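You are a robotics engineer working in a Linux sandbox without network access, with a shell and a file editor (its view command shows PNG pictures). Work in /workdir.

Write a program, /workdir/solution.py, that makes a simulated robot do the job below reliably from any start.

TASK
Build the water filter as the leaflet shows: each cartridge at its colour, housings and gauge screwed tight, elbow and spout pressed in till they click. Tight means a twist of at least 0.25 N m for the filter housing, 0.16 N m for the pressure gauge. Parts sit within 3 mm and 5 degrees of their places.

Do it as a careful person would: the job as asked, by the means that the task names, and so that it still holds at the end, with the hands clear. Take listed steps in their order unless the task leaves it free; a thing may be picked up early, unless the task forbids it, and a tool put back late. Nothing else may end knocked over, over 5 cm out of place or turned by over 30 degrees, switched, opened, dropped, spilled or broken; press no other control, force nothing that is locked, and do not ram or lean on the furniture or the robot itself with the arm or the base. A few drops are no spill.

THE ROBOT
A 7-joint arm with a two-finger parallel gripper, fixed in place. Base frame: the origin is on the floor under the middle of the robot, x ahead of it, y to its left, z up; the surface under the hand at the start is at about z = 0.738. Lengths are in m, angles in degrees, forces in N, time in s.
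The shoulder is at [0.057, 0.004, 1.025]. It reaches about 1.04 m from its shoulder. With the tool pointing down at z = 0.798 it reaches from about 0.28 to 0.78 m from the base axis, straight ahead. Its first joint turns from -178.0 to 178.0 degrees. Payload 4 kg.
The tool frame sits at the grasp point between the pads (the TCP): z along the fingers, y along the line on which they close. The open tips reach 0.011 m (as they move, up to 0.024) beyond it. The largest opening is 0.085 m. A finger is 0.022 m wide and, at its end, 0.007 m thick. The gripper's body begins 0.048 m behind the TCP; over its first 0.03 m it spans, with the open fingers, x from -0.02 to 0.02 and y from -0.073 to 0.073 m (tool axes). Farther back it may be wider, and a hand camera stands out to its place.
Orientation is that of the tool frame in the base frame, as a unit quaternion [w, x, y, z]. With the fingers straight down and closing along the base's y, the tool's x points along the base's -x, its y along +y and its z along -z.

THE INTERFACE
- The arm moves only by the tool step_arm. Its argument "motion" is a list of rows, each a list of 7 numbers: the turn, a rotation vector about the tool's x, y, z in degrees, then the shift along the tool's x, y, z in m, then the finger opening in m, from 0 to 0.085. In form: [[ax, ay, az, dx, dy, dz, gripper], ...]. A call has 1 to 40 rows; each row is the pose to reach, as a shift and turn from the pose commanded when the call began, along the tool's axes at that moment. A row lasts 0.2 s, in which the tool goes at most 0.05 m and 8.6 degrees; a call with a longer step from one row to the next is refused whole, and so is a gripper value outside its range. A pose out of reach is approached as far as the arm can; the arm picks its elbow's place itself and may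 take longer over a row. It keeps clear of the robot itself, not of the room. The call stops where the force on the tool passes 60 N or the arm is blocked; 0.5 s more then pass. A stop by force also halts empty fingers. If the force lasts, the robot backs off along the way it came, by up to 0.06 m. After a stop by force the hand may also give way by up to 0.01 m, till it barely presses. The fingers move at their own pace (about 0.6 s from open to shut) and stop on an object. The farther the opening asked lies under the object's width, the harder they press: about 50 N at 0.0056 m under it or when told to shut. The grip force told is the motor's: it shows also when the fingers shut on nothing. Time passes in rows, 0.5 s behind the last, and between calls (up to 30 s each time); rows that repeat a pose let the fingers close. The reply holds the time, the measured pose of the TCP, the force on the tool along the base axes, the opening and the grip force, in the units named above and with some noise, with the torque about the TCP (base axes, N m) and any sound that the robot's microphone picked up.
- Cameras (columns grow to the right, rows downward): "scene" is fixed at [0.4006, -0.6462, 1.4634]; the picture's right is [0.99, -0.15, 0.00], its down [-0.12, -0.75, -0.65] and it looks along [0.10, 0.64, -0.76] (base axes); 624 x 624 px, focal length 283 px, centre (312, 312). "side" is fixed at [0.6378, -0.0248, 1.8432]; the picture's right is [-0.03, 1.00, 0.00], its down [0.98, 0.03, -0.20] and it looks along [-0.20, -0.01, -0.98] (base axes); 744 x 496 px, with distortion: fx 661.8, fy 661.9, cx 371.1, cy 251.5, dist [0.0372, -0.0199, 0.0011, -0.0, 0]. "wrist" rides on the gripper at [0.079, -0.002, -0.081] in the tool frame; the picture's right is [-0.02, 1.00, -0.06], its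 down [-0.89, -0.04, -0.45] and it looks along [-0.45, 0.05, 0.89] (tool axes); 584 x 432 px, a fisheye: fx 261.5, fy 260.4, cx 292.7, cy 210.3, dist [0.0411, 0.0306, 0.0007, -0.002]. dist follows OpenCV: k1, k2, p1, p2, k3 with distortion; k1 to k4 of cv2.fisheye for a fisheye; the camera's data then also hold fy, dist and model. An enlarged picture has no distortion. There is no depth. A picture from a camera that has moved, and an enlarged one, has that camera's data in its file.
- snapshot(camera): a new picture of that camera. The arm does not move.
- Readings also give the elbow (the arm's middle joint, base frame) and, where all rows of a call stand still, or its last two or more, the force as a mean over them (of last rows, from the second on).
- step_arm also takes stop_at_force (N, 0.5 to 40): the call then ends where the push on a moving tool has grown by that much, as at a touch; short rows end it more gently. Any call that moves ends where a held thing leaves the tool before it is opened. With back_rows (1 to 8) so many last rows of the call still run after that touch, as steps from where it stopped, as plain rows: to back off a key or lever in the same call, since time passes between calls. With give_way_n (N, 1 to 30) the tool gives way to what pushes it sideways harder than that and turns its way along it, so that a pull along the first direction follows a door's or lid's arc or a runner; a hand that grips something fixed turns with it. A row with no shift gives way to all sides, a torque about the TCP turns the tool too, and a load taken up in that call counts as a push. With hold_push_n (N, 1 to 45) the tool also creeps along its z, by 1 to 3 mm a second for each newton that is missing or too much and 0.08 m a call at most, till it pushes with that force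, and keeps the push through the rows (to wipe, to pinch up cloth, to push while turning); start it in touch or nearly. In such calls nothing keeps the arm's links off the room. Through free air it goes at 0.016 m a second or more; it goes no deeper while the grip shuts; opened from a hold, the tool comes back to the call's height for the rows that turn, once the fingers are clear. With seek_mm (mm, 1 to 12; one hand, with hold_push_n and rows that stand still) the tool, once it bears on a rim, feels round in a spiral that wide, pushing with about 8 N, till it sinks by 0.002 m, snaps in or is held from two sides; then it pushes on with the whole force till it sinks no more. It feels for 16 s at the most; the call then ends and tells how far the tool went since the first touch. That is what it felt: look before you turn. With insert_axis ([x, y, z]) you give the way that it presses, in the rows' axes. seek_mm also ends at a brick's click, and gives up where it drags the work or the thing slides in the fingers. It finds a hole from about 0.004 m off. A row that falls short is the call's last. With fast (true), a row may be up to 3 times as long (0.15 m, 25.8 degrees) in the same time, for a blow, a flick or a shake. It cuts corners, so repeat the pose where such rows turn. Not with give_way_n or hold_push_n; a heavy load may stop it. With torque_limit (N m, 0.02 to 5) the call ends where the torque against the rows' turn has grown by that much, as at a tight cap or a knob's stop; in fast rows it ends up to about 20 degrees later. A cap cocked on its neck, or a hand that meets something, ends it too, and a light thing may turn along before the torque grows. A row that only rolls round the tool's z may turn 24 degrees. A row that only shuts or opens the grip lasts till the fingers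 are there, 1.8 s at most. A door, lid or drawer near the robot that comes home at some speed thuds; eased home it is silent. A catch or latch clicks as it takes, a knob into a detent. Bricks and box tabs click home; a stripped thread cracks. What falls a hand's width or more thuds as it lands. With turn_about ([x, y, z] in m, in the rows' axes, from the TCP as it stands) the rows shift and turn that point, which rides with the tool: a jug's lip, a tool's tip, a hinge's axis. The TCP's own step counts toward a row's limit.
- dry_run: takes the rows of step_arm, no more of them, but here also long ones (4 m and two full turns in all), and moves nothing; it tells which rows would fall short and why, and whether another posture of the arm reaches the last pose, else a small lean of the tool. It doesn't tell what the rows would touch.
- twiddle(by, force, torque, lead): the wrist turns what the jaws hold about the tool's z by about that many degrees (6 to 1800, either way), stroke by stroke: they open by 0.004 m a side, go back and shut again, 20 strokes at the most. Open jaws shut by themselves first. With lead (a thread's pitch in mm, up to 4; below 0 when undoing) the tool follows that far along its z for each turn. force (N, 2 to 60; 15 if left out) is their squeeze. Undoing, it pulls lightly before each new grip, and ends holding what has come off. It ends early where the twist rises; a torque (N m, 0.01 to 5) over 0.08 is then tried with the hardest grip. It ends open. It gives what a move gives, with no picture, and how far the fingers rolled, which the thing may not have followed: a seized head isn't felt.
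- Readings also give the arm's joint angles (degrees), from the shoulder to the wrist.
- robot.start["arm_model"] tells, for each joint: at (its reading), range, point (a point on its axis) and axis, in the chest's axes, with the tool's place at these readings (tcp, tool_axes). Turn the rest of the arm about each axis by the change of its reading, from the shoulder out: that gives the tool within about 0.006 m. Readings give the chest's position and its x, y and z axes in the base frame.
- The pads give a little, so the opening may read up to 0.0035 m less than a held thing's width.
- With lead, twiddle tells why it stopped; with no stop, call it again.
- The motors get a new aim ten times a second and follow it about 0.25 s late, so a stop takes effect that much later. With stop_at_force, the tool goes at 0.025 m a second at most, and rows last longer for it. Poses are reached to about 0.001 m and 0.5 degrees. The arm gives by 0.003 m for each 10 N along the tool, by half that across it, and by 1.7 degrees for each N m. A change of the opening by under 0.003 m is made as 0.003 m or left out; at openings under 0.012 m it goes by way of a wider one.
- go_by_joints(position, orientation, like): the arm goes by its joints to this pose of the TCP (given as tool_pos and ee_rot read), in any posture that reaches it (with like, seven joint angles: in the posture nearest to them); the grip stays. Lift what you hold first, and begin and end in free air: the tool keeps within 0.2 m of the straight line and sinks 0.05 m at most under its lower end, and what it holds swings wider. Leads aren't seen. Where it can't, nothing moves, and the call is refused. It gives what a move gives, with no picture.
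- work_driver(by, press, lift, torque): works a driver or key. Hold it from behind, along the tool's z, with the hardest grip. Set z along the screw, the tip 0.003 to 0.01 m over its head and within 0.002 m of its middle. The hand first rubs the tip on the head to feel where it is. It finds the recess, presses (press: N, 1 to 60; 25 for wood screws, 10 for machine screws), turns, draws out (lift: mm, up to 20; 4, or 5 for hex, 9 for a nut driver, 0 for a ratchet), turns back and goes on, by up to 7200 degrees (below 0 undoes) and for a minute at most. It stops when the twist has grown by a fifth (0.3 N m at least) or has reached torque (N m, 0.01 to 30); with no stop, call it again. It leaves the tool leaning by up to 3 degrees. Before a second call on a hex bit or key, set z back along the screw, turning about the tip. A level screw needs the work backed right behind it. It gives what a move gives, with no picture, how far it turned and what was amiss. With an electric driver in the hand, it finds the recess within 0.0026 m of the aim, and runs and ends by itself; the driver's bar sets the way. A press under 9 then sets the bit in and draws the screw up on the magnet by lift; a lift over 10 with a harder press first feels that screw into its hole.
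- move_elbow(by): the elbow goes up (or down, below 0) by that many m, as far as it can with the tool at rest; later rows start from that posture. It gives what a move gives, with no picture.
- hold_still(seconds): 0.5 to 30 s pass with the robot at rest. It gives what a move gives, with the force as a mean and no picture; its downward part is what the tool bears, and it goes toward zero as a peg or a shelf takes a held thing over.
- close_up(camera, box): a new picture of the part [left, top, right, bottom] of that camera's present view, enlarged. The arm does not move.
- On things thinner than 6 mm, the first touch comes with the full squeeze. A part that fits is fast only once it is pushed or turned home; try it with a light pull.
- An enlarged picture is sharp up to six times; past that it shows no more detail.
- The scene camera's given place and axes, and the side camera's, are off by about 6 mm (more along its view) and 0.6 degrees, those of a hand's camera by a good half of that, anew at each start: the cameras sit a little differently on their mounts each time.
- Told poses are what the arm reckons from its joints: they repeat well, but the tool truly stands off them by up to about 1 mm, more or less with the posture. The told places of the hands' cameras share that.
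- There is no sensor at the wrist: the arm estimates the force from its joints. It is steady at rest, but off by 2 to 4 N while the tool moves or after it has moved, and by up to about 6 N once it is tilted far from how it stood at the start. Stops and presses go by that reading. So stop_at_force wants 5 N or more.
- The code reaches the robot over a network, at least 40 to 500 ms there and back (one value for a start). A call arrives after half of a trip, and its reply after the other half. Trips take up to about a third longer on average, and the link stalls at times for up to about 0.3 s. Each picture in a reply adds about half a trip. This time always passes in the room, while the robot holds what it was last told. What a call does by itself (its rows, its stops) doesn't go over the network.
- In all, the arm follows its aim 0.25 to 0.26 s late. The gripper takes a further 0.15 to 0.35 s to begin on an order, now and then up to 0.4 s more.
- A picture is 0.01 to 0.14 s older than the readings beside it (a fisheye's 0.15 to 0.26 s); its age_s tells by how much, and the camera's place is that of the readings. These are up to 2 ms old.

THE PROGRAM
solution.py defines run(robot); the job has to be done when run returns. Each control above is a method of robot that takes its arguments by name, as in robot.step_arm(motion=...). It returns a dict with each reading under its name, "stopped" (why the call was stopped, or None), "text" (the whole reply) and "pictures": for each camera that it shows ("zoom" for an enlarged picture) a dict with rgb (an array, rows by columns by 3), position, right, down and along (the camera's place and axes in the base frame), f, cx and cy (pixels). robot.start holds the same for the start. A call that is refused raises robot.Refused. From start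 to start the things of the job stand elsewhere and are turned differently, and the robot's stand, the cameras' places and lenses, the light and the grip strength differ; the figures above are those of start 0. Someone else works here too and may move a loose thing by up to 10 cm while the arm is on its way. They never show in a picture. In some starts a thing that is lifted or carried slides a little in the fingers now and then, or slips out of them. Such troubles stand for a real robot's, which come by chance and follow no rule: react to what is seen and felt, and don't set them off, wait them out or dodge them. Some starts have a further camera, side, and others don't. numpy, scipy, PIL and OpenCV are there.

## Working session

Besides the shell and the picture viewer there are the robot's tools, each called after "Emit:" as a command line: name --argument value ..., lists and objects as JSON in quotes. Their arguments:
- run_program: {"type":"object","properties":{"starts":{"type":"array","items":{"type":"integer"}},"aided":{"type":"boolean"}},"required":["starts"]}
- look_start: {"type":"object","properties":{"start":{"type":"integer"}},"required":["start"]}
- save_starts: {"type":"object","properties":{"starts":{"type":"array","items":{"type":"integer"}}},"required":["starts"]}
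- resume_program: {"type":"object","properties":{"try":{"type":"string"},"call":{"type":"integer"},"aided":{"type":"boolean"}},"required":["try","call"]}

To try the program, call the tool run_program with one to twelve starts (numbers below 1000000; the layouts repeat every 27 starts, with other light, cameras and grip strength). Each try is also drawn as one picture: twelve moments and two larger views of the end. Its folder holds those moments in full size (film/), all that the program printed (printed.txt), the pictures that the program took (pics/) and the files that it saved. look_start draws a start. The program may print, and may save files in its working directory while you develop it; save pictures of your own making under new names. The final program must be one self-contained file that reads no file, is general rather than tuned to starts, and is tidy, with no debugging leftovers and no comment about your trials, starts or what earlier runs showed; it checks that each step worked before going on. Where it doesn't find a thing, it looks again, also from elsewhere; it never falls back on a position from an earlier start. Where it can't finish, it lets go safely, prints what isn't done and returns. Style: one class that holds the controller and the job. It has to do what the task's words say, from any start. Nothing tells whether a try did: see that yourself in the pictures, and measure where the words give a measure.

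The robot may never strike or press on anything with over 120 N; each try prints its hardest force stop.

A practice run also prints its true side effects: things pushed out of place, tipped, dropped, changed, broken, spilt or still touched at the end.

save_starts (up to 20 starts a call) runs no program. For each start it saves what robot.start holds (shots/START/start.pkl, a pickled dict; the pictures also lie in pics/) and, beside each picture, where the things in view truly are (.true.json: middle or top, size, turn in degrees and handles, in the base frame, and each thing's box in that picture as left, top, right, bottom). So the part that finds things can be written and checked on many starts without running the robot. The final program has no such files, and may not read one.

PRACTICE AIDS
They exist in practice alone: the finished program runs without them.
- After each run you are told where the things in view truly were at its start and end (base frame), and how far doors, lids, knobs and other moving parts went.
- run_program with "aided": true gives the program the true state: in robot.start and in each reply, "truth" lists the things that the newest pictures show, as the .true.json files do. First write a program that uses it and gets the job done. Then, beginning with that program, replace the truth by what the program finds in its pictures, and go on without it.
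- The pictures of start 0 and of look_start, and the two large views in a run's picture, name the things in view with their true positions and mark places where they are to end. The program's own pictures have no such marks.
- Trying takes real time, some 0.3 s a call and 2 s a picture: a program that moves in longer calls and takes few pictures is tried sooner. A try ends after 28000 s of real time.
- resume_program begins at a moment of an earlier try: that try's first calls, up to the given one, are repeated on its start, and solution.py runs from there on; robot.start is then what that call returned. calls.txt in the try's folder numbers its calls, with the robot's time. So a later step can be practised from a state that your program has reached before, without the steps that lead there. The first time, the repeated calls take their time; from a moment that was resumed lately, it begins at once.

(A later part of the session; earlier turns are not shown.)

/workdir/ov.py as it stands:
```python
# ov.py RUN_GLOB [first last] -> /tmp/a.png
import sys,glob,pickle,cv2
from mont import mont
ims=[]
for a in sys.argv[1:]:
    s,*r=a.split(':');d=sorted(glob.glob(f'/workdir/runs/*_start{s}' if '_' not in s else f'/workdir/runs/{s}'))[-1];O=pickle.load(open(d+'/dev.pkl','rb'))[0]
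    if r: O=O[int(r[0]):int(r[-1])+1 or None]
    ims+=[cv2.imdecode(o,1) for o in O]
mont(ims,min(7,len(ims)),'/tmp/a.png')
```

```bash
cd /workdir && sed -n 481,950p src/d_job.py
```

```text
    def side_berths(self, part):
        """Places where a part can wait for a better grip."""
        berths = []
        for block, at in product(self.things_of("block"), BLOCK_HOLES if part.kind in STEMS else ()):
            mouth = self.spot_on(block, at, BLOCK_TOP)[:3, 3]
            if all(distance_to(other, mouth + 0.015 * Z) > 0.03 for other in self.obstacles(but=block)):
                berths.append(Record(pose=self.spot_on(block, at, BLOCK_TOP - STEMS[part.kind]), rim=mouth[2],
                                     hover=mouth[2] + 0.028, cost=5, seat=None))
        for (spot, room), attitude in product(self.free_spots(), attitudes(part.kind)):
            upright = attitude[2, 2] > 0.9
            if room > part.shape.radius + 0.005 and attitude[2, 2] > -0.9 and not (upright and part.kind in STEMS):
                for yaw in (0,) if upright else range(-90, 91, 30):
                    inward = turn(Z, heading(SHOULDER - spot) + yaw - heading(attitude[:, 2]))
                    lying = resting(part.kind, inward @ attitude, self.table, part.scale)
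                    pose = shift((spot - middle_of(lying)) * (1, 1, 0)) @ lying.pose
                    berths.append(Record(pose=pose, rim=self.table, hover=pose[2, 3] + 0.03, seat=None,
                                         cost=8 - 3 * attitude[2, 2] + abs(yaw) / 90))
        return berths

    def tool_at(self, berth, local, width, bearing):
        """The tool's poses over a berth and in it, where the part sinks until it or the fingers come to rest."""
        tool = berth.pose @ turn(Z, bearing - heading(local[:, 1])) @ local
        short = max(0, berth.rim + 1.2 * MM - apply(tool, pad_points(width))[:, 2].min())
        return shift((berth.hover - berth.pose[2, 3]) * Z) @ tool, shift(short * Z) @ tool

    def plan_put(self, part, local, width, berths, limit=np.inf):
        """The cheapest way, under a limit, to put down a part on which the tool has the pose `local`."""
        best, spheres = Record(cost=limit), self.hand(width + 0.01)
        for berth, bearing in product(berths, range(0, 360, 15)):
            spin = abs(wrap(bearing - heading(local[:, 1]))) * (part.kind not in ROUND)
            if part.kind not in ROUND and berth.pose[2, 2] < 0.9:
                bearing, spin = bearing + heading(local[:, 1]), 360 * bearing
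            if berth.cost >= best.cost or spin > (90 if part.kind == "spout" else 180):
                continue
            over, tool = self.tool_at(berth, local, width, bearing)
            poses = [over, (over + tool) / 2, tool, tool @ shift(-STAND_OFF * Z)]
            cost = berth.cost + slant(tool) + spin / 150
            if tool[2, 2] < 0.1 and abs(tool[2, 1]) < 0.2 + 0.3 * bool(berth.seat) and cost < best.cost:
                joints, effort = easiest_posture(poses)
                if cost + effort < best.cost:
                    cost += effort + crowding(spheres, poses, self.obstacles(but=part), self.table)
                    best = Record(cost=cost, berth=berth, bearing=bearing, joints=joints) if cost < best.cost else best
        return best

    def plan_take(self, part, grip):
        """Adds to a grip the tool's pose, the opening, the posture to come from and the cost."""
        grip.tool = part.pose @ grip.local
        felt = 3 * MM if part.kind == "ring" else 0
        way_in = [grip.tool @ shift(-back * Z) for back in (STAND_OFF, 0.025, 0.012, felt)]
        grip.joints, effort = easiest_posture([way_in[0], grip.tool, shift(0.03 * Z) @ grip.tool])
        grip.cost += effort + 1.5 * self.failed_grips.count(grip.family)
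        if grip.cost < np.inf:
            others, spares = self.obstacles(but=part), [(0.007, 0.7)] + [(0.014, 0)] * (part.kind != "ring")
            cost, grip.opening = min((crowding(self.hand(grip.width + spare), way_in, others, self.table) + extra,
                                      grip.width + spare) for spare, extra in spares)
            grip.cost += cost + slant(grip.tool) + 3.5 * hides_own_foot(part, apply(grip.local, self.camera[:3, 3]))
            own = clearances(self.hand(grip.width + 3 * MM), way_in, [part], 0).min()
            if part.kind != "ring" and own < -0.5 * MM:
                grip.cost = np.inf
        return grip

    def plan_transfer(self, part, berths):
        """The cheapest grip by which a part can be both taken and put down in one of the berths."""
        best, tried = Record(cost=np.inf), set()
        for grip in sorted((self.plan_take(part, grip) for grip in grips_on(part, self.table)), key=lambda g: g.cost):
            family = grip.family if part.kind in ROUND else id(grip)
            if grip.cost < best.cost and family not in tried:
                tried.add(family)
                grip.cost += self.plan_put(part, grip.local, grip.width, berths, best.cost).cost
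                best = grip if grip.cost < best.cost else best
        return best

    def plan_twist(self, part, turns):
        """The grip from above that turns a seated part farthest toward one of the given turns (degrees, upward axis)."""
        options = []
        for grip in grips_on(part, self.table):
            from_above = angle(grip.local[:3, 2], -Z) < (1 if part.kind in ROUND else 31)
            if from_above and self.plan_take(part, grip).cost < np.inf:
                for wanted in turns:
                    angles = np.linspace(0, wanted, int(abs(wanted) / 10) + 2)
                    poses = [part.pose @ turn(Z, degrees) @ shift(-4 * MM * Z) @ grip.local for degrees in angles]
                    room = clearances(self.hand(grip.opening), poses, self.obstacles(but=part), self.table).min(0)
                    count = min(len(follow(grip.joints, poses)), np.argmin(np.r_[room, 0] > MM))
                    if count > 1:
                        reached = angles[count - 1]
                        effort = strain(follow(grip.joints, poses[:count])[-1])
                        options.append(changed(grip, turn=reached, cost=grip.cost + effort + abs(wanted - reached) / 10
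                                               + 3 * (reached != wanted) + abs(wanted) / 180))
        if not options:
            raise RuntimeError(f"there is no room to turn the {part.kind}")
        return min(options, key=lambda option: option.cost)

    def escapes(self, part):
        """The level shifts by which a part can slide to where it has more room, each with a cost."""
        skin, others, shifts = apply(part.pose, part.shape.skin[::3]), self.obstacles(but=part), []
        column = np.vstack([skin, skin + 0.06 * Z, skin + 0.12 * Z])

        def room(points):
            return min(0.07, *(distance_to(other, points).min() for other in others))

        for way in CIRCLE[::2]:
            for length in np.arange(0.015, 0.155, 0.015):
                if room(skin + length * way) < min(0, room(skin)) - 3 * MM:
                    break
                end = middle_of(part) + length * way
                outside = max(0, -self.depth_in_area(end), norm((end - SHOULDER)[:2]) - 0.67)
                shifts.append((10 * length + 150 * outside - 100 * room(column + length * way), length, way))
        return sorted(shifts, key=lambda option: option[0])

    def plan_push(self, part):
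        """The cheapest stroke of the shut finger tips that pushes a part into the open."""
        best, spheres, skin, middle = Record(cost=np.inf), self.hand(0), apply(part.pose, part.shape.skin), middle_of(part)
        leans = [turn(axis, lean) for lean in (0, 25, 45) for axis in (CIRCLE[::6] if lean else [X])]
        heights = (0, max(middle[2] - 6 * MM, self.table + 1.5 * MM)), (1.5, skin[:, 2].max() - 4 * MM)
        for (cost, length, way), (extra, height) in product(self.escapes(part), heights):
            tips = np.r_[middle[:2], height] + (((skin - middle) @ way).min() - 0.017) * way
            for lean, roll in product(leans, (0, 90, 180, 270)):
                start = shift(tips) @ turn(Z, heading(way)) @ lean @ turn(Z, roll) @ HAND_DOWN @ shift(-tip_reach(0) * Z)
                start[2, 3] += height - apply(start, pad_points(0))[:, 2].min()
                if cost + extra + slant(start) < best.cost:
                    poses = [start @ shift(-STAND_OFF * Z), *(shift(far * way) @ start for far in np.linspace(0, length + 0.008, 6))]
                    joints, effort = easiest_posture(poses)
                    if effort < np.inf and crowding(spheres, poses[:2], [part], self.table) + crowding(
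                            spheres, poses, self.obstacles(but=part), self.table) < 1.5:
                        best = Record(cost=cost + extra + slant(start), joints=joints, start=start, end=poses[-1], shift=length * way)
        return best

    # ------------------------------------------------------------------ handling

    def reach_for(self, part, grip):
        """Brings the open fingers round a part, checking on the way that it is still there.

        A ring is so thin that the tips are left pressing lightly on what it lies on.
        """
        self.grip_family = grip.family
        self.set_fingers(max(grip.opening, 0.03))
        self.travel(grip.joints)
        before = part.pose
        if not self.glance(part, (2, 2, 0.5, 0.3, 0.3, 2)).seen:
            raise RuntimeError(f"the {part.kind} has moved")
        if part.kind in ROUND:
            part.pose = part.pose @ turn(Z, -rotation_vector(inverse(before) @ part.pose)[2])
        tool = part.pose @ grip.local
        self.opening = grip.opening
        self.move(tool @ shift(-(STAND_OFF - 5 * MM) * Z))
        touched = self.feel(tool @ shift(2.2 * MM * (part.kind == "ring") * Z))
        if self.short_of(tool) > 2.5 * MM:
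            raise RuntimeError(f"the fingers met something on their way to the {part.kind}")
        if touched:
            self.move(tool @ shift((MM * (2 if part.kind == "ring" else -0.7) - self.short_of(tool)) * Z))

    def shut_on(self, part, grip):
        self.set_fingers(0)
        if not grip.width * 0.75 - 2 * MM < self.gap < grip.width + 4 * MM:
            raise RuntimeError(f"the fingers missed the {part.kind}")

    def take(self, part, grip):
        self.reach_for(part, grip)
        self.shut_on(part, grip)
        self.things = [thing for thing in self.things if thing is not part]
        self.held = changed(part, pose=inverse(grip.local), width=grip.width)
        self.move(shift(0.035 * Z) @ self.tool, pace=0.008)
        self.measure_load()

    def release(self):
        """Stops pushing, opens the fingers a little and draws them back."""
        self.held = None
        if norm(self.way_to(self.tool)[3:]) > 2 * MM:
            self.move(self.tool)
        self.set_fingers(max(self.gap + 0.01, 0.014))
        self.move(self.aim @ shift(-STAND_OFF * Z), pace=0.01)

    def hover(self, berths):
        """Carries the held part over the best berth until it and the base are seen to be as planned."""
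        looked = False
        for _ in range(5):
            plan = self.plan_put(self.held, inverse(self.held.pose), self.held.width, berths())
            if plan.cost == np.inf:
                break
            self.travel(plan.joints)
            seat = plan.berth.seat
            if seat and self.base_has_moved() and not looked:
                looked = self.find_base()
                continue
            self.measure_load()
            berth = self.seat_berth(seat) if seat else plan.berth
            over, tool = self.tool_at(berth, inverse(self.held.pose), self.held.width, plan.bearing)
            if norm(self.way_to(over)[:3]) < 6 and norm(self.way_to(over)[3:]) < 0.012:
                self.align(over)
                return berth, tool
        raise RuntimeError(f"the {self.held.kind} can't be put down as it is held")

    def lower(self, berth, tool):
        """Lowers the held part into a berth, dabbing round in rings where it catches; tells whether it went in.

        Where the fingers let a stem in by a few mm only, it counts as in from half of that, or once it has sunk
        clearly below the level at which the other dabs ended.
        """
        over, levels = self.aim, []
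        depth = berth.rim + MM - (tool @ self.held.pose)[2, 3]
        allowed = np.clip(depth / 2, 1.7 * MM, 4 * MM) if self.held.kind in STEMS else 4 * MM
        inner = [0 * Z, 1.5 * CIRCLE[::8]]
        for offset in MM * np.vstack([*inner, 3 * CIRCLE[::4], *inner, 4.5 * CIRCLE[::3]]):
            if levels:
                self.move(shift(offset + (levels[-1] + 3 * MM) * Z) @ tool)
            self.feel(shift(offset - 2 * MM * Z) @ tool)
            levels.append(self.tool[2, 3] - tool[2, 3])
            sunk = levels[-1] < min(4 * MM, np.median(levels) - 2.5 * MM)
            if levels[-1] < allowed or sunk or berth.rim == self.table:
                self.move(shift(offset + (levels[-1] + 0.4 * MM) * Z) @ tool)
                return True
        self.move(over)
        return False

    def put(self, berths):
        """Puts the held part down in the best of the berths and lets go; gives the part as it is then."""
        for _ in range(2):
            berth, tool = self.hover(berths)
            if self.lower(berth, tool):
                break
            self.find_base()
        else:
            raise RuntimeError(f"the {self.held.kind} doesn't go in")
        part = self.load()
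        part.pose[2, 3] = berth.pose[2, 3]
        self.things.append(part)
        self.release()
        seen = part.kind in ("cartridge", *TWIST) and self.glance(part, (1.5, 1.5, 1, 1.5, 1.5, 15), least=SURE).seen
        if not (seen and berth.seat and self.sits_in(berth.seat, part)):
            self.examine(part)
        return part

    def offset_from(self, seat, part):
        """How far a part is from home: sideways and upward (mm), and its lean and turn (degrees)."""
        local = inverse(self.spot_on(self.base, seat.at, SEATED[seat.kind][1])) @ part.pose
        return Record(aside=norm(local[:2, 3]) / MM, above=local[2, 3] / MM, lean=angle(local[:3, 2], Z),
                      turn=heading(local[:, 0]) * (part.kind not in ROUND))

    def sits_in(self, seat, part):
        off, (first, home) = self.offset_from(seat, part), SEATED[seat.kind]
        if first == home:
            return off.aside < 4.5 and off.above < 4 and off.lean < 7
        return off.aside < 8 and off.above < first - home + 6 and off.lean < 20

    def thumb_on(self, ring, seat):
        """Wipes the high side of a ring that has caught on its boss off the rim, with the shut finger tips."""
        outward = -unit(ring.pose[:3, 2] * (1, 1, 0))
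        tips = self.spot_on(self.base, seat.at, PORT_TOP)[:3, 3] + 0.021 * ring.scale * outward
        tools = [shift(tips + tip_reach(0) * Z) @ turn(Z, heading(outward) + roll) @ HAND_DOWN for roll in (90, -90)]
        (joints, cost), tool = min(((easiest_posture([shift(0.025 * Z) @ tool, tool]), tool) for tool in tools),
                                   key=lambda option: option[0][1])
        if cost == np.inf:
            raise RuntimeError("the ring is out of reach")
        self.set_fingers(0)
        self.travel(joints)
        self.feel(shift(-1.5 * MM * Z) @ tool)
        self.move(shift(0.012 * outward - 1.5 * MM * Z) @ tool, pace=1.5 * MM)
        self.feel(shift(0.012 * outward - 0.011 * Z) @ tool)
        self.move(shift(0.016 * outward + 0.04 * Z) @ tool, pace=0.01)
        ring.pose = self.seat_berth(seat).pose
        self.examine(ring)

    def push_clear(self, part):
        """Pushes a part that the fingers can't get round away from what stands beside it."""
        stroke = self.plan_push(part)
        if part.score < SURE or stroke.cost == np.inf:
            raise RuntimeError(f"the {part.kind} can't be gripped where it lies")
        self.set_fingers(0)
        self.travel(stroke.joints)
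        if self.feel(stroke.start):
            raise RuntimeError(f"the fingers met something on their way to the {part.kind}")
        self.feel(stroke.end)
        part.pose = shift(stroke.shift + (self.tool - stroke.end)[:3, 3]) @ part.pose
        self.move(shift(-4 * MM * unit(stroke.shift)) @ self.aim @ shift(-STAND_OFF * Z), pace=0.01)
        self.examine(part)

    def roll(self, degrees, pace, **options):
        """Rolls the tool about its axis; tells whether that was stopped."""
        count = min(40, int(abs(degrees) / pace) + 1)
        return self.step(np.linspace(0, (0, 0, degrees, 0, 0, 0), count + 1)[1:], **options)

    def tighten(self, twist):
        """Turns on in small steps, for as long as the twist, measured at rest, is under the one asked for."""
        for _ in range(10):
            self.roll(1.5, 1)
            if self.reading["torque"][2] > twist:
                return

    def screw(self, part):
        """Screws a seated part down, stroke by stroke, until the twist that letting go takes away is enough."""
        grip = self.plan_twist(part, [-220])
        self.reach_for(part, grip)
        start, turned, (enough, aimed) = self.aim, 0, TWIST[part.kind]
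        while turned < 2000:
            self.shut_on(part, grip)
            stopped = self.roll(-grip.turn, 8, hold_push_n=5, torque_limit=aimed)
            if stopped:
                self.tighten(aimed)
            loaded = self.reading["torque"][2]
            rolled, height = (heading((inverse(start) @ self.tool)[:, 0]) + 10) % 360 - 10, self.tool[2, 3] - start[2, 3]
            self.set_fingers(grip.width + 0.008)
            if stopped and loaded - self.reading["torque"][2] > enough:
                self.release()
                return
            aimed = TWIST[part.kind][1] + stopped * max(0, self.reading["torque"][2])
            turned += max(rolled, 30)
            self.roll(-rolled, 23)
            self.align(shift(height * Z) @ start)
        raise RuntimeError(f"the {part.kind} doesn't get tight")

    def orient(self, part, seat):
        """Turns a seated part the right way, measuring it anew after every larger turn, and ends holding it."""
        for _ in range(6):
            self.check_base()
            off = self.offset_from(seat, part).turn
            grip = self.plan_twist(part, [-off, 360 * np.sign(off) - off] if part.kind == "elbow" else [-off])
            self.reach_for(part, grip)
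            self.shut_on(part, grip)
            height = (self.offset_from(seat, part).above + 1) * MM
            upright = self.spot_on(self.base, seat.at, SEATED[seat.kind][1]) @ shift(height * Z)
            for degrees in np.linspace(off, off + grip.turn, int(abs(grip.turn) / 30) + 2)[1:]:
                self.move(upright @ turn(Z, degrees) @ grip.local)
            if abs(off) < 6 and abs(off + grip.turn) < 1:
                return
            part.pose = upright @ turn(Z, off + grip.turn)
            self.release()
            self.examine(part)
        raise RuntimeError(f"the {part.kind} can't be turned the right way")

    def press(self, part, seat):
        """Presses a seated part straight down, ever harder, until it clicks."""
        self.orient(part, seat)
        self.pause()
        idle = np.array(self.reading["force"])
        for _ in range(30):
            push = self.reading["force"] - idle
            if "snap" in self.sounds or norm(self.reading["force"]) > 54:
                break
            way = MM * np.r_[np.clip(0.1 * push[:2], -1, 1), -2 if push[2] < 40 else -1.2]
            if self.step([np.r_[0, 0, 0, way @ self.aim[:3, :3]]]):
                break
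        self.release()
        if "snap" not in self.sounds:
            raise RuntimeError(f"the {part.kind} didn't click")

    # ------------------------------------------------------------------ the steps

    def seat_for(self, part):
        """The open seat that a part sits in, or else the next one that it belongs in."""
        seats = self.open_seats(part.kind)
        if part.kind == "cartridge":
            return min(seats, key=lambda seat: norm(seat.colour - part.colour))
        return next((seat for seat in seats if self.offset_from(seat, part).aside < 30), seats[0])

    def rank(self, part):
        """Parts that lie on the base come first, being in the others' way; then those that are easiest to get at."""
        on_base = distance_to(self.base, (*middle_of(part)[:2], self.table + 0.02)) < 0
        cost = 0 if on_base else self.plan_transfer(part, [self.seat_berth(self.seat_for(part))]).cost
        return part.score < SEEN, cost

    def mount_next(self, kind):
        """Takes a part to its seat, by way of other places if it needs another grip, and makes it fast."""
        parts = self.things_of(kind)
        if not parts:
            raise RuntimeError(f"no {kind} is in sight")
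        part = parts[0] if len(parts) == 1 else min(parts, key=self.rank)
        self.examine(part)
        seat = self.seat_for(part)

        def berths():
            return [self.seat_berth(seat), *self.side_berths(part)]

        for _ in range(7):
            if self.sits_in(seat, part):
                break
            if kind == "ring" and self.offset_from(seat, part).aside < 6:
                self.thumb_on(part, seat)
                continue
            grip = self.plan_transfer(part, berths())
            if grip.cost == np.inf:
                self.push_clear(part)
                continue
            self.take(part, grip)
            part = self.put(berths)
        else:
            raise RuntimeError(f"the {kind} doesn't stay in its seat")
        if kind in TWIST:
            self.screw(part)
        elif kind in PORTS and "snap" not in self.sounds:
            self.press(part, seat)
        self.confirm(part, seat)

    def confirm(self, part, seat):
        """Checks that a part is home, and from then on counts it as a piece of the base."""
        if part.kind not in ("ring", "cartridge"):
            part.pose = self.spot_on(self.base, seat.at, SEATED[seat.kind][1])
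            self.examine(part)
            self.check_base()
            off = self.offset_from(seat, part)
            if max(off.aside, abs(off.above)) > 3 or off.lean > 5 or abs(off.turn) > 3.5:
                raise RuntimeError(f"the {part.kind} isn't home")
        seat.part = inverse(self.base.pose) @ part.pose
        self.things = [thing for thing in self.things if thing is not part]
        size = MM * self.base.scale
        mounted = [(None, apply(seat.part, corners * size) / size)
                   for seat in self.seats if seat.part is not None for _, corners in SHAPES[seat.kind]]
        self.base.shape = make_shape(SHAPES["base"] + mounted, self.base.scale)

    def attempt(self, action, *arguments):
        """Runs an action; tells whether it went through."""
        try:
            action(*arguments)
        except (RuntimeError, self.robot.Refused) as trouble:
            print(f"Setback: {trouble}")
            return False
        return True

    def lay_aside(self):
        """Lays the held part on a free piece of the table, however it is held."""
        spot = self.free_spots()[0][0]
        over = shift(spot + 0.16 * Z) @ turn(Z, heading(spot - SHOULDER)) @ turn(X, 180)
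        joints, cost = easiest_posture([over])
        if cost < np.inf:
            self.attempt(self.travel, joints)
        self.feel(shift(-0.165 * Z) @ self.aim)
        self.release()

    def let_go(self):
        """Leaves the hand empty and above things; a part that it carries is first set down."""
        self.attempt(self.pause)
        if self.held:
            self.attempt(self.put, lambda: self.side_berths(self.held))
        if self.held:
            self.attempt(self.lay_aside)
        if self.held or clearances(self.hand(self.gap), [self.tool], self.obstacles(), self.table).min() < 0.012:
            self.release()
        if self.tool[2, 3] < self.table + 0.22:
            self.travel(raised(self.joints, 0.1))

    def go_home(self):
        """Takes the hand high over the table, with the elbow up."""
        home = shift((0.42, 0, self.table + 0.41))
        if self.base:
            self.travel(easiest_posture([home @ turn(X, 180)])[0])
        else:
            self.move(shift(home[:3, 3] - self.tool[:3, 3]) @ self.tool, pace=0.04)
            self.swing(easiest_posture([home @ turn(X, 180)])[0])

    def build(self):
        self.attempt(self.go_home)
        going_well = False
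        for kind in PARTS:
            self.sounds = ""
            while self.open_seats(kind) and len(self.failed_grips) < 6:
                going_well = (going_well or self.attempt(self.survey)) and self.attempt(self.mount_next, kind)
                self.failed_grips = [] if going_well else [*self.failed_grips, self.grip_family]
                self.grip_family = None
                if not going_well:
                    self.attempt(self.let_go)
        self.attempt(self.go_home)
        missing = [seat.kind for seat in self.seats if seat.part is None]
        print(f"Not done: {', '.join(missing)}" if missing else "The filter is built.")


def run(robot):
    FilterBuilder(robot).build()
```

```bash
cd /workdir && cp -r src /tmp/src_028 && cat dev/e17.py && echo ------- && cat dev/tail.py && echo ------- && cat dev/stock_test.py && echo ------ && cat dev/wd.py && grep -n "channels\|matches\|\.free" dev/*.py ov.py ev lg | grep -v "^dev/wd.py" | head -30; cat py
```

```text
# one part of each kind in DROPS is dropped on purpose somewhere on its way
DEV.rng=None;DEV.done=set()
_travel=Dev.travel;_next=Dev.mount_next
def travel(s,goal):
    DEV.rng=DEV.rng or np.random.default_rng(int(abs(s.robot.start['tool_pos'][0])*1e5))
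    k=s.held and s.held.kind
    if k in DROPS and k not in DEV.done and DEV.rng.random()<1/len(s.open_seats(k)):
        DEV.done.add(k);Q=[s.joints];Q+=s.route(goal,False)
        L=np.cumsum([abs(b-a).max()+25 for a,b in zip(Q,Q[1:])]);u=DEV.rng.random()**1.6*L[-1];n=np.searchsorted(L,u);f=1-(L[n]-u)/np.diff(np.r_[0,L])[n]
        for q in Q[1:n+1]+[Q[n]+f*(Q[n+1]-Q[n])]: s.swing(q)
        log('DROP',k,'at',(middle_of(s.load())-s.table*Z)*1e3,'tilt',round(angle(s.load().pose[:3,2],Z)))
        s.held=None;s.set_fingers(s.gap+.02);s.pause();s.set_fingers(0);raise RuntimeError('dropped on purpose')
    _travel(s,goal)
def mount_next(s,kind):
    if len(s.failed_grips)>=4: log('GIVE UP',kind);x=s.open_seats(kind)[0];s.seats=[y for y in s.seats if y is not x];return
    _next(s,kind)
Dev.travel=travel;Dev.mount_next=mount_next
-------


# ---- dev logging
import pickle,time,traceback
LOG=open('log.txt','w');OV=[];FITS=[];DEV=Record(truth=[],job=None,n=0)
np.set_printoptions(precision=1,suppress=True,linewidth=200,floatmode='fixed')
def log(*a): print(f"{DEV.job.reading['time_s']:6.1f}" if DEV.job else '',*a,file=LOG,flush=True)
class Spy:
    def __init__(s,r): s._r=r;s.start=r.start;s.Refused=r.Refused
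    def __getattr__(s,n):
        def f(**k):
            try: r=getattr(s._r,n)(**k)
            except s.Refused as e: log('   REFUSED',n,e,k.get('like') and np.array(k['like']));raise
            if r.get('truth') and n in('snapshot','close_up'): DEV.truth=r['truth']
            if n in('snapshot','close_up'): DEV.n+=1;DEV.raw=next(iter(r['pictures'].values()))
            elif n!='hold_still' or r.get('heard'):
                m=k.get('motion');o={a:b for a,b in k.items() if a not in('motion','position','orientation','like')}
                print(f"{r['time_s']:6.1f}     .{n[:4]}",(np.array(m[-1])*[1,1,1,1e3,1e3,1e3,1e3]) if m else np.array(r['joint angles']).astype(int),o or '','p',np.array(r['tool_pos'])*1e3,'F',np.array(r['force']),'Tz',r['torque'][2],'g',round(r['finger_gap']*1e3,1),'HEARD '+str(r['heard']) if r.get('heard') else '',('STOP '+r['stopped'][:60]) if r['stopped'] else '','SHORT' if 'out of reach' in r['text'] else '',file=LOG,flush=True)
            return r
        return f
_mv=make_view
def make_view(p,tool,gap,*a):
    v=_mv(p,tool,gap,*a);v.raw=p;v.n=DEV.n;v.tool=tool;v.gap=gap;v.truth=DEV.truth;return v
def terr(t):
    c=[x for x in DEV.truth if t.kind in x['name']]
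    if not c: return ''
    x=min(c,key=lambda x:norm(middle_of(t)-x['centre']));m=middle_of(t) if t.kind!='base' else apply(t.pose,Z*.0298*t.scale)
    return f"err {(m-x['centre'])*1e3} tilt {angle(t.pose[:3,2],Z):.1f}/{x['tilt']}"+(f" yaw {heading(t.pose[:,0]):.1f}/{x['yaw']}" if t.kind not in ROUND else '')
def overlay(view,t,others,text,crop=260):
    P=project(view,apply(t.pose,t.shape.skin)).clip(0,view.free.shape[::-1]);c=(P.min(0)+P.max(0))/2;h=max(np.ptp(P,axis=0).max()*.62,20);o=c-h;k=crop/(2*h)
    im=cv2.warpAffine(cv2.GaussianBlur(view.raw['rgb'],(0,0),max(.3,.35/k)),np.array([[k,0,-o[0]*k],[0,k,-o[1]*k]]),(crop,crop),flags=cv2.INTER_CUBIC)
    m=match_edges(view,t,.0015,others)
    if m:
        for p,off,s in zip(project(view,apply(t.pose,m.points)),m.offset,m.strength):
            cv2.circle(im,tuple(((p-o)*k*8).astype(int).tolist()),6,(0,255,0) if s*np.exp(-.5*(off/max(.6,.0005/m.size))**2)>.4 else (255,0,255),-1,cv2.LINE_AA,3)
    for w,col in((3,(0,0,0)),(1,(255,255,0))): cv2.putText(im,f'{len(OV)} {text}',(3,14),0,.45,col,w)
    OV.append(cv2.imencode('.jpg',im)[1]);return len(OV)-1
def slim(t): return (t.kind,t.pose.copy(),t.scale)
def rec(tag,views,before,after,others):
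    sc=fit(views,after,(1,1,1,1,1,1),(),others).score;d=inverse(before.pose)@after.pose
    i=[overlay(v,after,others,f'{tag} {sc:.2f}') for v in views][0]
    FITS.append(dict(i=i,tag=tag,views=[(v.n,v.pose,v.tool,v.gap) for v in views],before=slim(before),after=slim(after),others=[slim(o) for o in others],seats=[(s.kind,s.part) for s in DEV.job.seats],truth=DEV.truth))
    log(f'  #{i} {tag} {after.kind} sc {sc:.2f} moved',(middle_of(after)-middle_of(before))*1e3,rotation_vector(d),terr(after))
class Dev(FilterBuilder):
    def picture(s,*a,**k):
        s.lastview=super().picture(*a,**k);return s.lastview
    def glance(s,thing,*a,**k):
        b=changed(thing);ok=super().glance(thing,*a,**k);rec('refit' if ok.seen else 'FAILED' if ok.in_view else 'HIDDEN',[s.lastview],b,thing,s.obstacles(but=thing)+([s.load()] if s.held else []));return ok
    def measure_load(s,*a,**k):
        b=s.held.pose;r=super().measure_load(*a,**k);rec('load',[s.lastview],changed(s.held,pose=s.tool@b),s.load(),[]);return r
    def look_round(s,*a,**k):
        s.lastviews=super().look_round(*a,**k);return s.lastviews
    def examine(s,part):
        b=changed(part);s.lastviews=None;tag='NOTFOUND'
        try: super().examine(part);tag='exam'
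        finally: s.lastviews and rec(tag,s.lastviews,b,part,s.obstacles(but=part))
    def calibrate(s,v):
        super().calibrate(v);log('calibrate',len(v),f'{s.base.score:.2f} s {s.base.scale:.3f}',s.mount[:3,3]*1e3,rotation_vector(s.mount)*10,terr(s.base))
    def take_stock(s,views,*a,**k):
        s.dump('prestock');FITS[-1].update(views=[(v.n,v.pose,v.tool,v.gap) for v in views],truth=[x for v in views for x in v.truth])
        t=time.process_time();super().take_stock(views,*a,**k);log('stock',f'{time.process_time()-t:.0f}s',' '.join(f'{t.kind[:4]}:{t.hint:.2f}/{t.score:.2f}@{(middle_of(t)*1e3).astype(int)}t{angle(t.pose[:3,2],Z):.0f}' for t in s.things));s.dump('stock')
    def plan_transfer(s,part,berths):
        t=time.process_time();g=super().plan_transfer(part,berths);log(' plan',part.kind,len(berths),f'{g.cost:.1f}',(g.family,round(angle(g.local[:3,2],-Z))) if g.cost<np.inf else '',f'{time.process_time()-t:.1f}s');return g
    def plan_push(s,part):
        s.dump('push');t=time.process_time();g=super().plan_push(part);log(' PUSH',part.kind,f'{g.cost:.1f}',(g.shift*1e3,g.start[:3,2],g.joints.astype(int)) if g.cost<np.inf else '',f'{time.process_time()-t:.1f}s');return g
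    def plan_twist(s,part,turns):
        s.dump('twist');t=time.process_time();g=super().plan_twist(part,turns);log(' twist',part.kind,np.array(turns),f'{g.turn:.0f} cost {g.cost:.1f}',g.family,g.joints.astype(int),f'{time.process_time()-t:.1f}s');return g
    def dump(s,tag): FITS.append(dict(tag=tag,t=s.reading['time_s'],things=[slim(t) for t in s.obstacles()],seats=[(x.kind,x.part) for x in s.seats],camera=s.camera,table=s.table,area=s.table_area,last=s.last_held_at,fails=list(s.failed_grips),reading={k:v for k,v in s.reading.items() if k not in('pictures','truth')}))
    def confirm(s,part,seat):
        try: super().confirm(part,seat)
        finally: log('CONFIRM',part.kind,seat.at,{k:round(float(v),1) for k,v in vars(s.offset_from(seat,part)).items()},seat.part is not None)
    def attempt(s,action,*a):
        def f():
            try: action(*a)
            except (RuntimeError,s.robot.Refused):
                log('SETBACK',traceback.format_exc().splitlines()[-1],'<',' '.join(l.split()[-1] for l in traceback.format_exc().splitlines() if l.startswith('  File')));s.dump('setback')
                DEV.setbacks=getattr(DEV,'setbacks',0)+1
                if DEV.setbacks>MAXSET: raise SystemError('enough')
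                raise
        return super().attempt(f)
    def odd_guesses(s,kind,*a):
        t=time.process_time();g=super().odd_guesses(kind,*a);log(' ODD',kind,a[-2]*1e3,round(a[-1],2),f'{time.process_time()-t:.0f}s');return g
    def seat_for(s,part):
        if part.kind=='cartridge' and part.colour is not getattr(DEV,'col',None): DEV.col=part.colour;log(' colour',part.colour*10,[x.colour*10 for x in s.open_seats('cartridge')])
        return super().seat_for(part)
    def mount_next(s,kind):
        if kind==STOP: raise SystemError('stop')
        log('== next',kind);s.dump('next');super().mount_next(kind)
def run(robot):
    j=DEV.job=Dev(Spy(robot))
    j.seats=[x for i,x in enumerate(j.seats) if i not in SKIP]
    try: j.build()
    except SystemError as e: print(e)
    except Exception: log(traceback.format_exc());print(traceback.format_exc()[-600:])
    finally: pickle.dump((OV,FITS),open('dev.pkl','wb'));log('end cpu',round(time.process_time()))
-------
exec(open('/workdir/dev/wd.py').read())
def f(s):
    j,views,T=survey(s,1);t0=time.time();j.take_stock(views,("leaflet", "block", "housing", "cartridge", "ring", "elbow", "spout", "gauge"));out=[]
    for x in j.things:
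        C=[c for n,c in T.items() if x.kind in n and 'rest' not in n]
        e=min([norm(middle_of(x)-c['centre']) for c in C],default=0)*1e3
        if x.kind in PARTS and (e>5 or x.score<.5): out.append(f"{x.kind} {x.hint:.2f}/{x.score:.2f} e{e:.0f}")
    return f"{s[-2:]} n{len(j.things)} {time.time()-t0:.0f}s "+' | '.join(out)
print(*pmap(f,[p.split('/')[-2] for p in sorted(glob.glob(f'/workdir/runs/{sys.argv[1]}*/dev.pkl'))]),sep='\n')
------
from dv import *
exec(compile(open('/workdir/src/d_job.py').read(),'/workdir/src/d_job.py','exec'))
def W(s):
    j=FilterBuilder.__new__(FilterBuilder);vars(j).update(pickle.load(open(f'/workdir/dev/world{s}.pkl','rb')))
    for t in [j.base]+j.things: t.shape=make_thing(t.kind,t.pose,t.scale).shape
    j.failed_grips=[];j.mirages=[];j.held=None;j.last_held_at=None
    return j
def why(j,p):
    print(p.kind,'at',(middle_of(p)*1e3).astype(int),'r',round(norm((middle_of(p)-SHOULDER)[:2]),2),'tilt',round(angle(p.pose[:3,2],Z)),'axis rel',round(wrap(heading(p.pose[:,2])-heading(middle_of(p)-SHOULDER))),'low',round((apply(p.pose,p.shape.cloud)[:,2].min()-j.table)*1e3,1),
      [(o.kind,int(distance_to(o,apply(p.pose,p.shape.skin)).min()*1e3)) for o in j.obstacles(but=p) if distance_to(o,apply(p.pose,p.shape.skin)).min()<.1])
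    G=[j.plan_take(p,g) for g in grips_on(p,j.table)];seat=j.seat_for(p);SB=j.side_berths(p)
    for lean in sorted({g.family[0] for g in G}):
        H=[g for g in G if g.family[0]==lean];ok=[g for g in H if g.cost<np.inf]
        print('  ',lean,len(H),'reach',sum(g.joints is not None for g in H),'ok',len(ok),[(g.family[1],round(g.cost,1),round(j.plan_put(p,g.local,g.width,[j.seat_berth(seat)]).cost,1),round(j.plan_put(p,g.local,g.width,SB).cost,1)) for g in sorted(ok,key=lambda g:g.cost)[:2]],end='')
        R=[g for g in H if g.joints is not None]
        if R and not ok:
            O=j.obstacles(but=p)+[p];C=[clearances(j.hand(g.width+.007),[g.tool@shift(-b*Z) for b in (0,.012,.025,.045)],O,j.table).min(1) for g in R];c=max(C,key=min)
            print([(n,round(x*1e3,1)) for n,x in zip(['table']+[o.kind for o in O],c) if x<.002],end='')
        print()
def plot(j,name='/tmp/a.png'):
    im=np.full((560,700,3),255,np.uint8)
    for t in sorted(j.obstacles(),key=lambda t:middle_of(t)[2]):
        for c in t.shape.corners:
            P=apply(t.pose,c);cv2.polylines(im,[cv2.convexHull(np.c_[420-P[:,1]*520,570-P[:,0]*520].astype(np.int32))],True,{'elbow':(0,0,255),'gauge':(255,0,0)}.get(t.kind,(0,0,0)))
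    return im
def rundir(s): return sorted(glob.glob((f'/workdir/runs/*_start{s}' if '_' not in str(s) else f'/workdir/runs/{s}')+'/dev.pkl'))[-1][:-8]
def fits(s): return pickle.load(open(rundir(s)+'/dev.pkl','rb'))[1]
def unslim(t,seats=()):
    x=make_thing(*t)
    if x.kind=='base':
        size=MM*x.scale;x.shape=make_shape(SHAPES['base']+[(None,apply(p,c*size)/size) for k,p in seats if p is not None for _,c in SHAPES[k]],x.scale)
    return x
def state(s,tag,k=-1):
    d=[f for f in fits(s) if f['tag']==tag][k];j=W(4);T=[unslim(t,d['seats']) for t in d['things']];j.base,j.things=T[0],T[1:]
    for x,(k,p) in zip(j.seats,d['seats']): x.part=p
    j.camera,j.table,j.table_area,j.reading=d['camera'],d['table'],d['area'],d['reading'];j.last_held_at=d.get('last');j.failed_grips=d.get('fails',[]);return j
def fitrec(s,i):
    import json
    f=[f for f in fits(s) if f.get('i')==i][0];P=sorted(glob.glob(rundir(s)+'/pics/*.png'),key=lambda p:int(p.split('/')[-1].split('_')[0]));P=[p for p in P if '/000_' not in p];views=[]
    for n,pose,tool,gap in f['views']:
        d=json.load(open(P[n-1][:-4]+'.json'));d['rgb']=cv2.imread(P[n-1])[...,::-1].copy();v=make_view(d,tool,gap,np.eye(4));v=make_view(d,tool,gap,inverse(v.pose)@pose);v.raw=d;v.tool=tool;v.gap=gap;views.append(v)
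    return Record(views=views,before=unslim(f['before'],f['seats']),after=unslim(f['after'],f['seats']),others=[unslim(o,f['seats']) for o in f['others']],truth=f['truth'])
def survey(s,k):
    import json
    f=[f for f in fits(s) if f['tag']=='prestock'][k];j=state(s,'prestock',k);P=sorted(glob.glob(rundir(s)+'/pics/*.png'),key=lambda p:int(p.split('/')[-1].split('_')[0]));P=[p for p in P if '/000_' not in p];views=[]
    for n,pose,tool,gap in f['views']:
        d=json.load(open(P[n-1][:-4]+'.json'));d['rgb']=cv2.imread(P[n-1])[...,::-1].copy();v=make_view(d,tool,gap,np.eye(4));v=make_view(d,tool,gap,inverse(v.pose)@pose);v.raw=d;v.tool=tool;v.gap=gap;views.append(v)
    return j,views,{x['name']+str(x['centre']):x for x in f['truth']}
def remeasure(r):
    v=r.views[0];b=r.before
    class J(FilterBuilder):
        tool=v.tool;gap=v.gap
        def picture(s,*a): return v
        def obstacles(s): return []
    j=J.__new__(J);j.held=changed(b,pose=inverse(v.tool)@b.pose);j.measure_load();return j.load()
def sc(v,t): return round(fit([v],t,(1,)*6,()).score,2)
dev/tail.py:30:    P=project(view,apply(t.pose,t.shape.skin)).clip(0,view.free.shape[::-1]);c=(P.min(0)+P.max(0))/2;h=max(np.ptp(P,axis=0).max()*.62,20);o=c-h;k=crop/(2*h)
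#!/bin/bash
rm -f /tmp/a.png /tmp/b.png
OPENBLAS_NUM_THREADS=1 OMP_NUM_THREADS=1 PYTHONPATH=$PYTHONPATH:/workdir exec python "$@"
```

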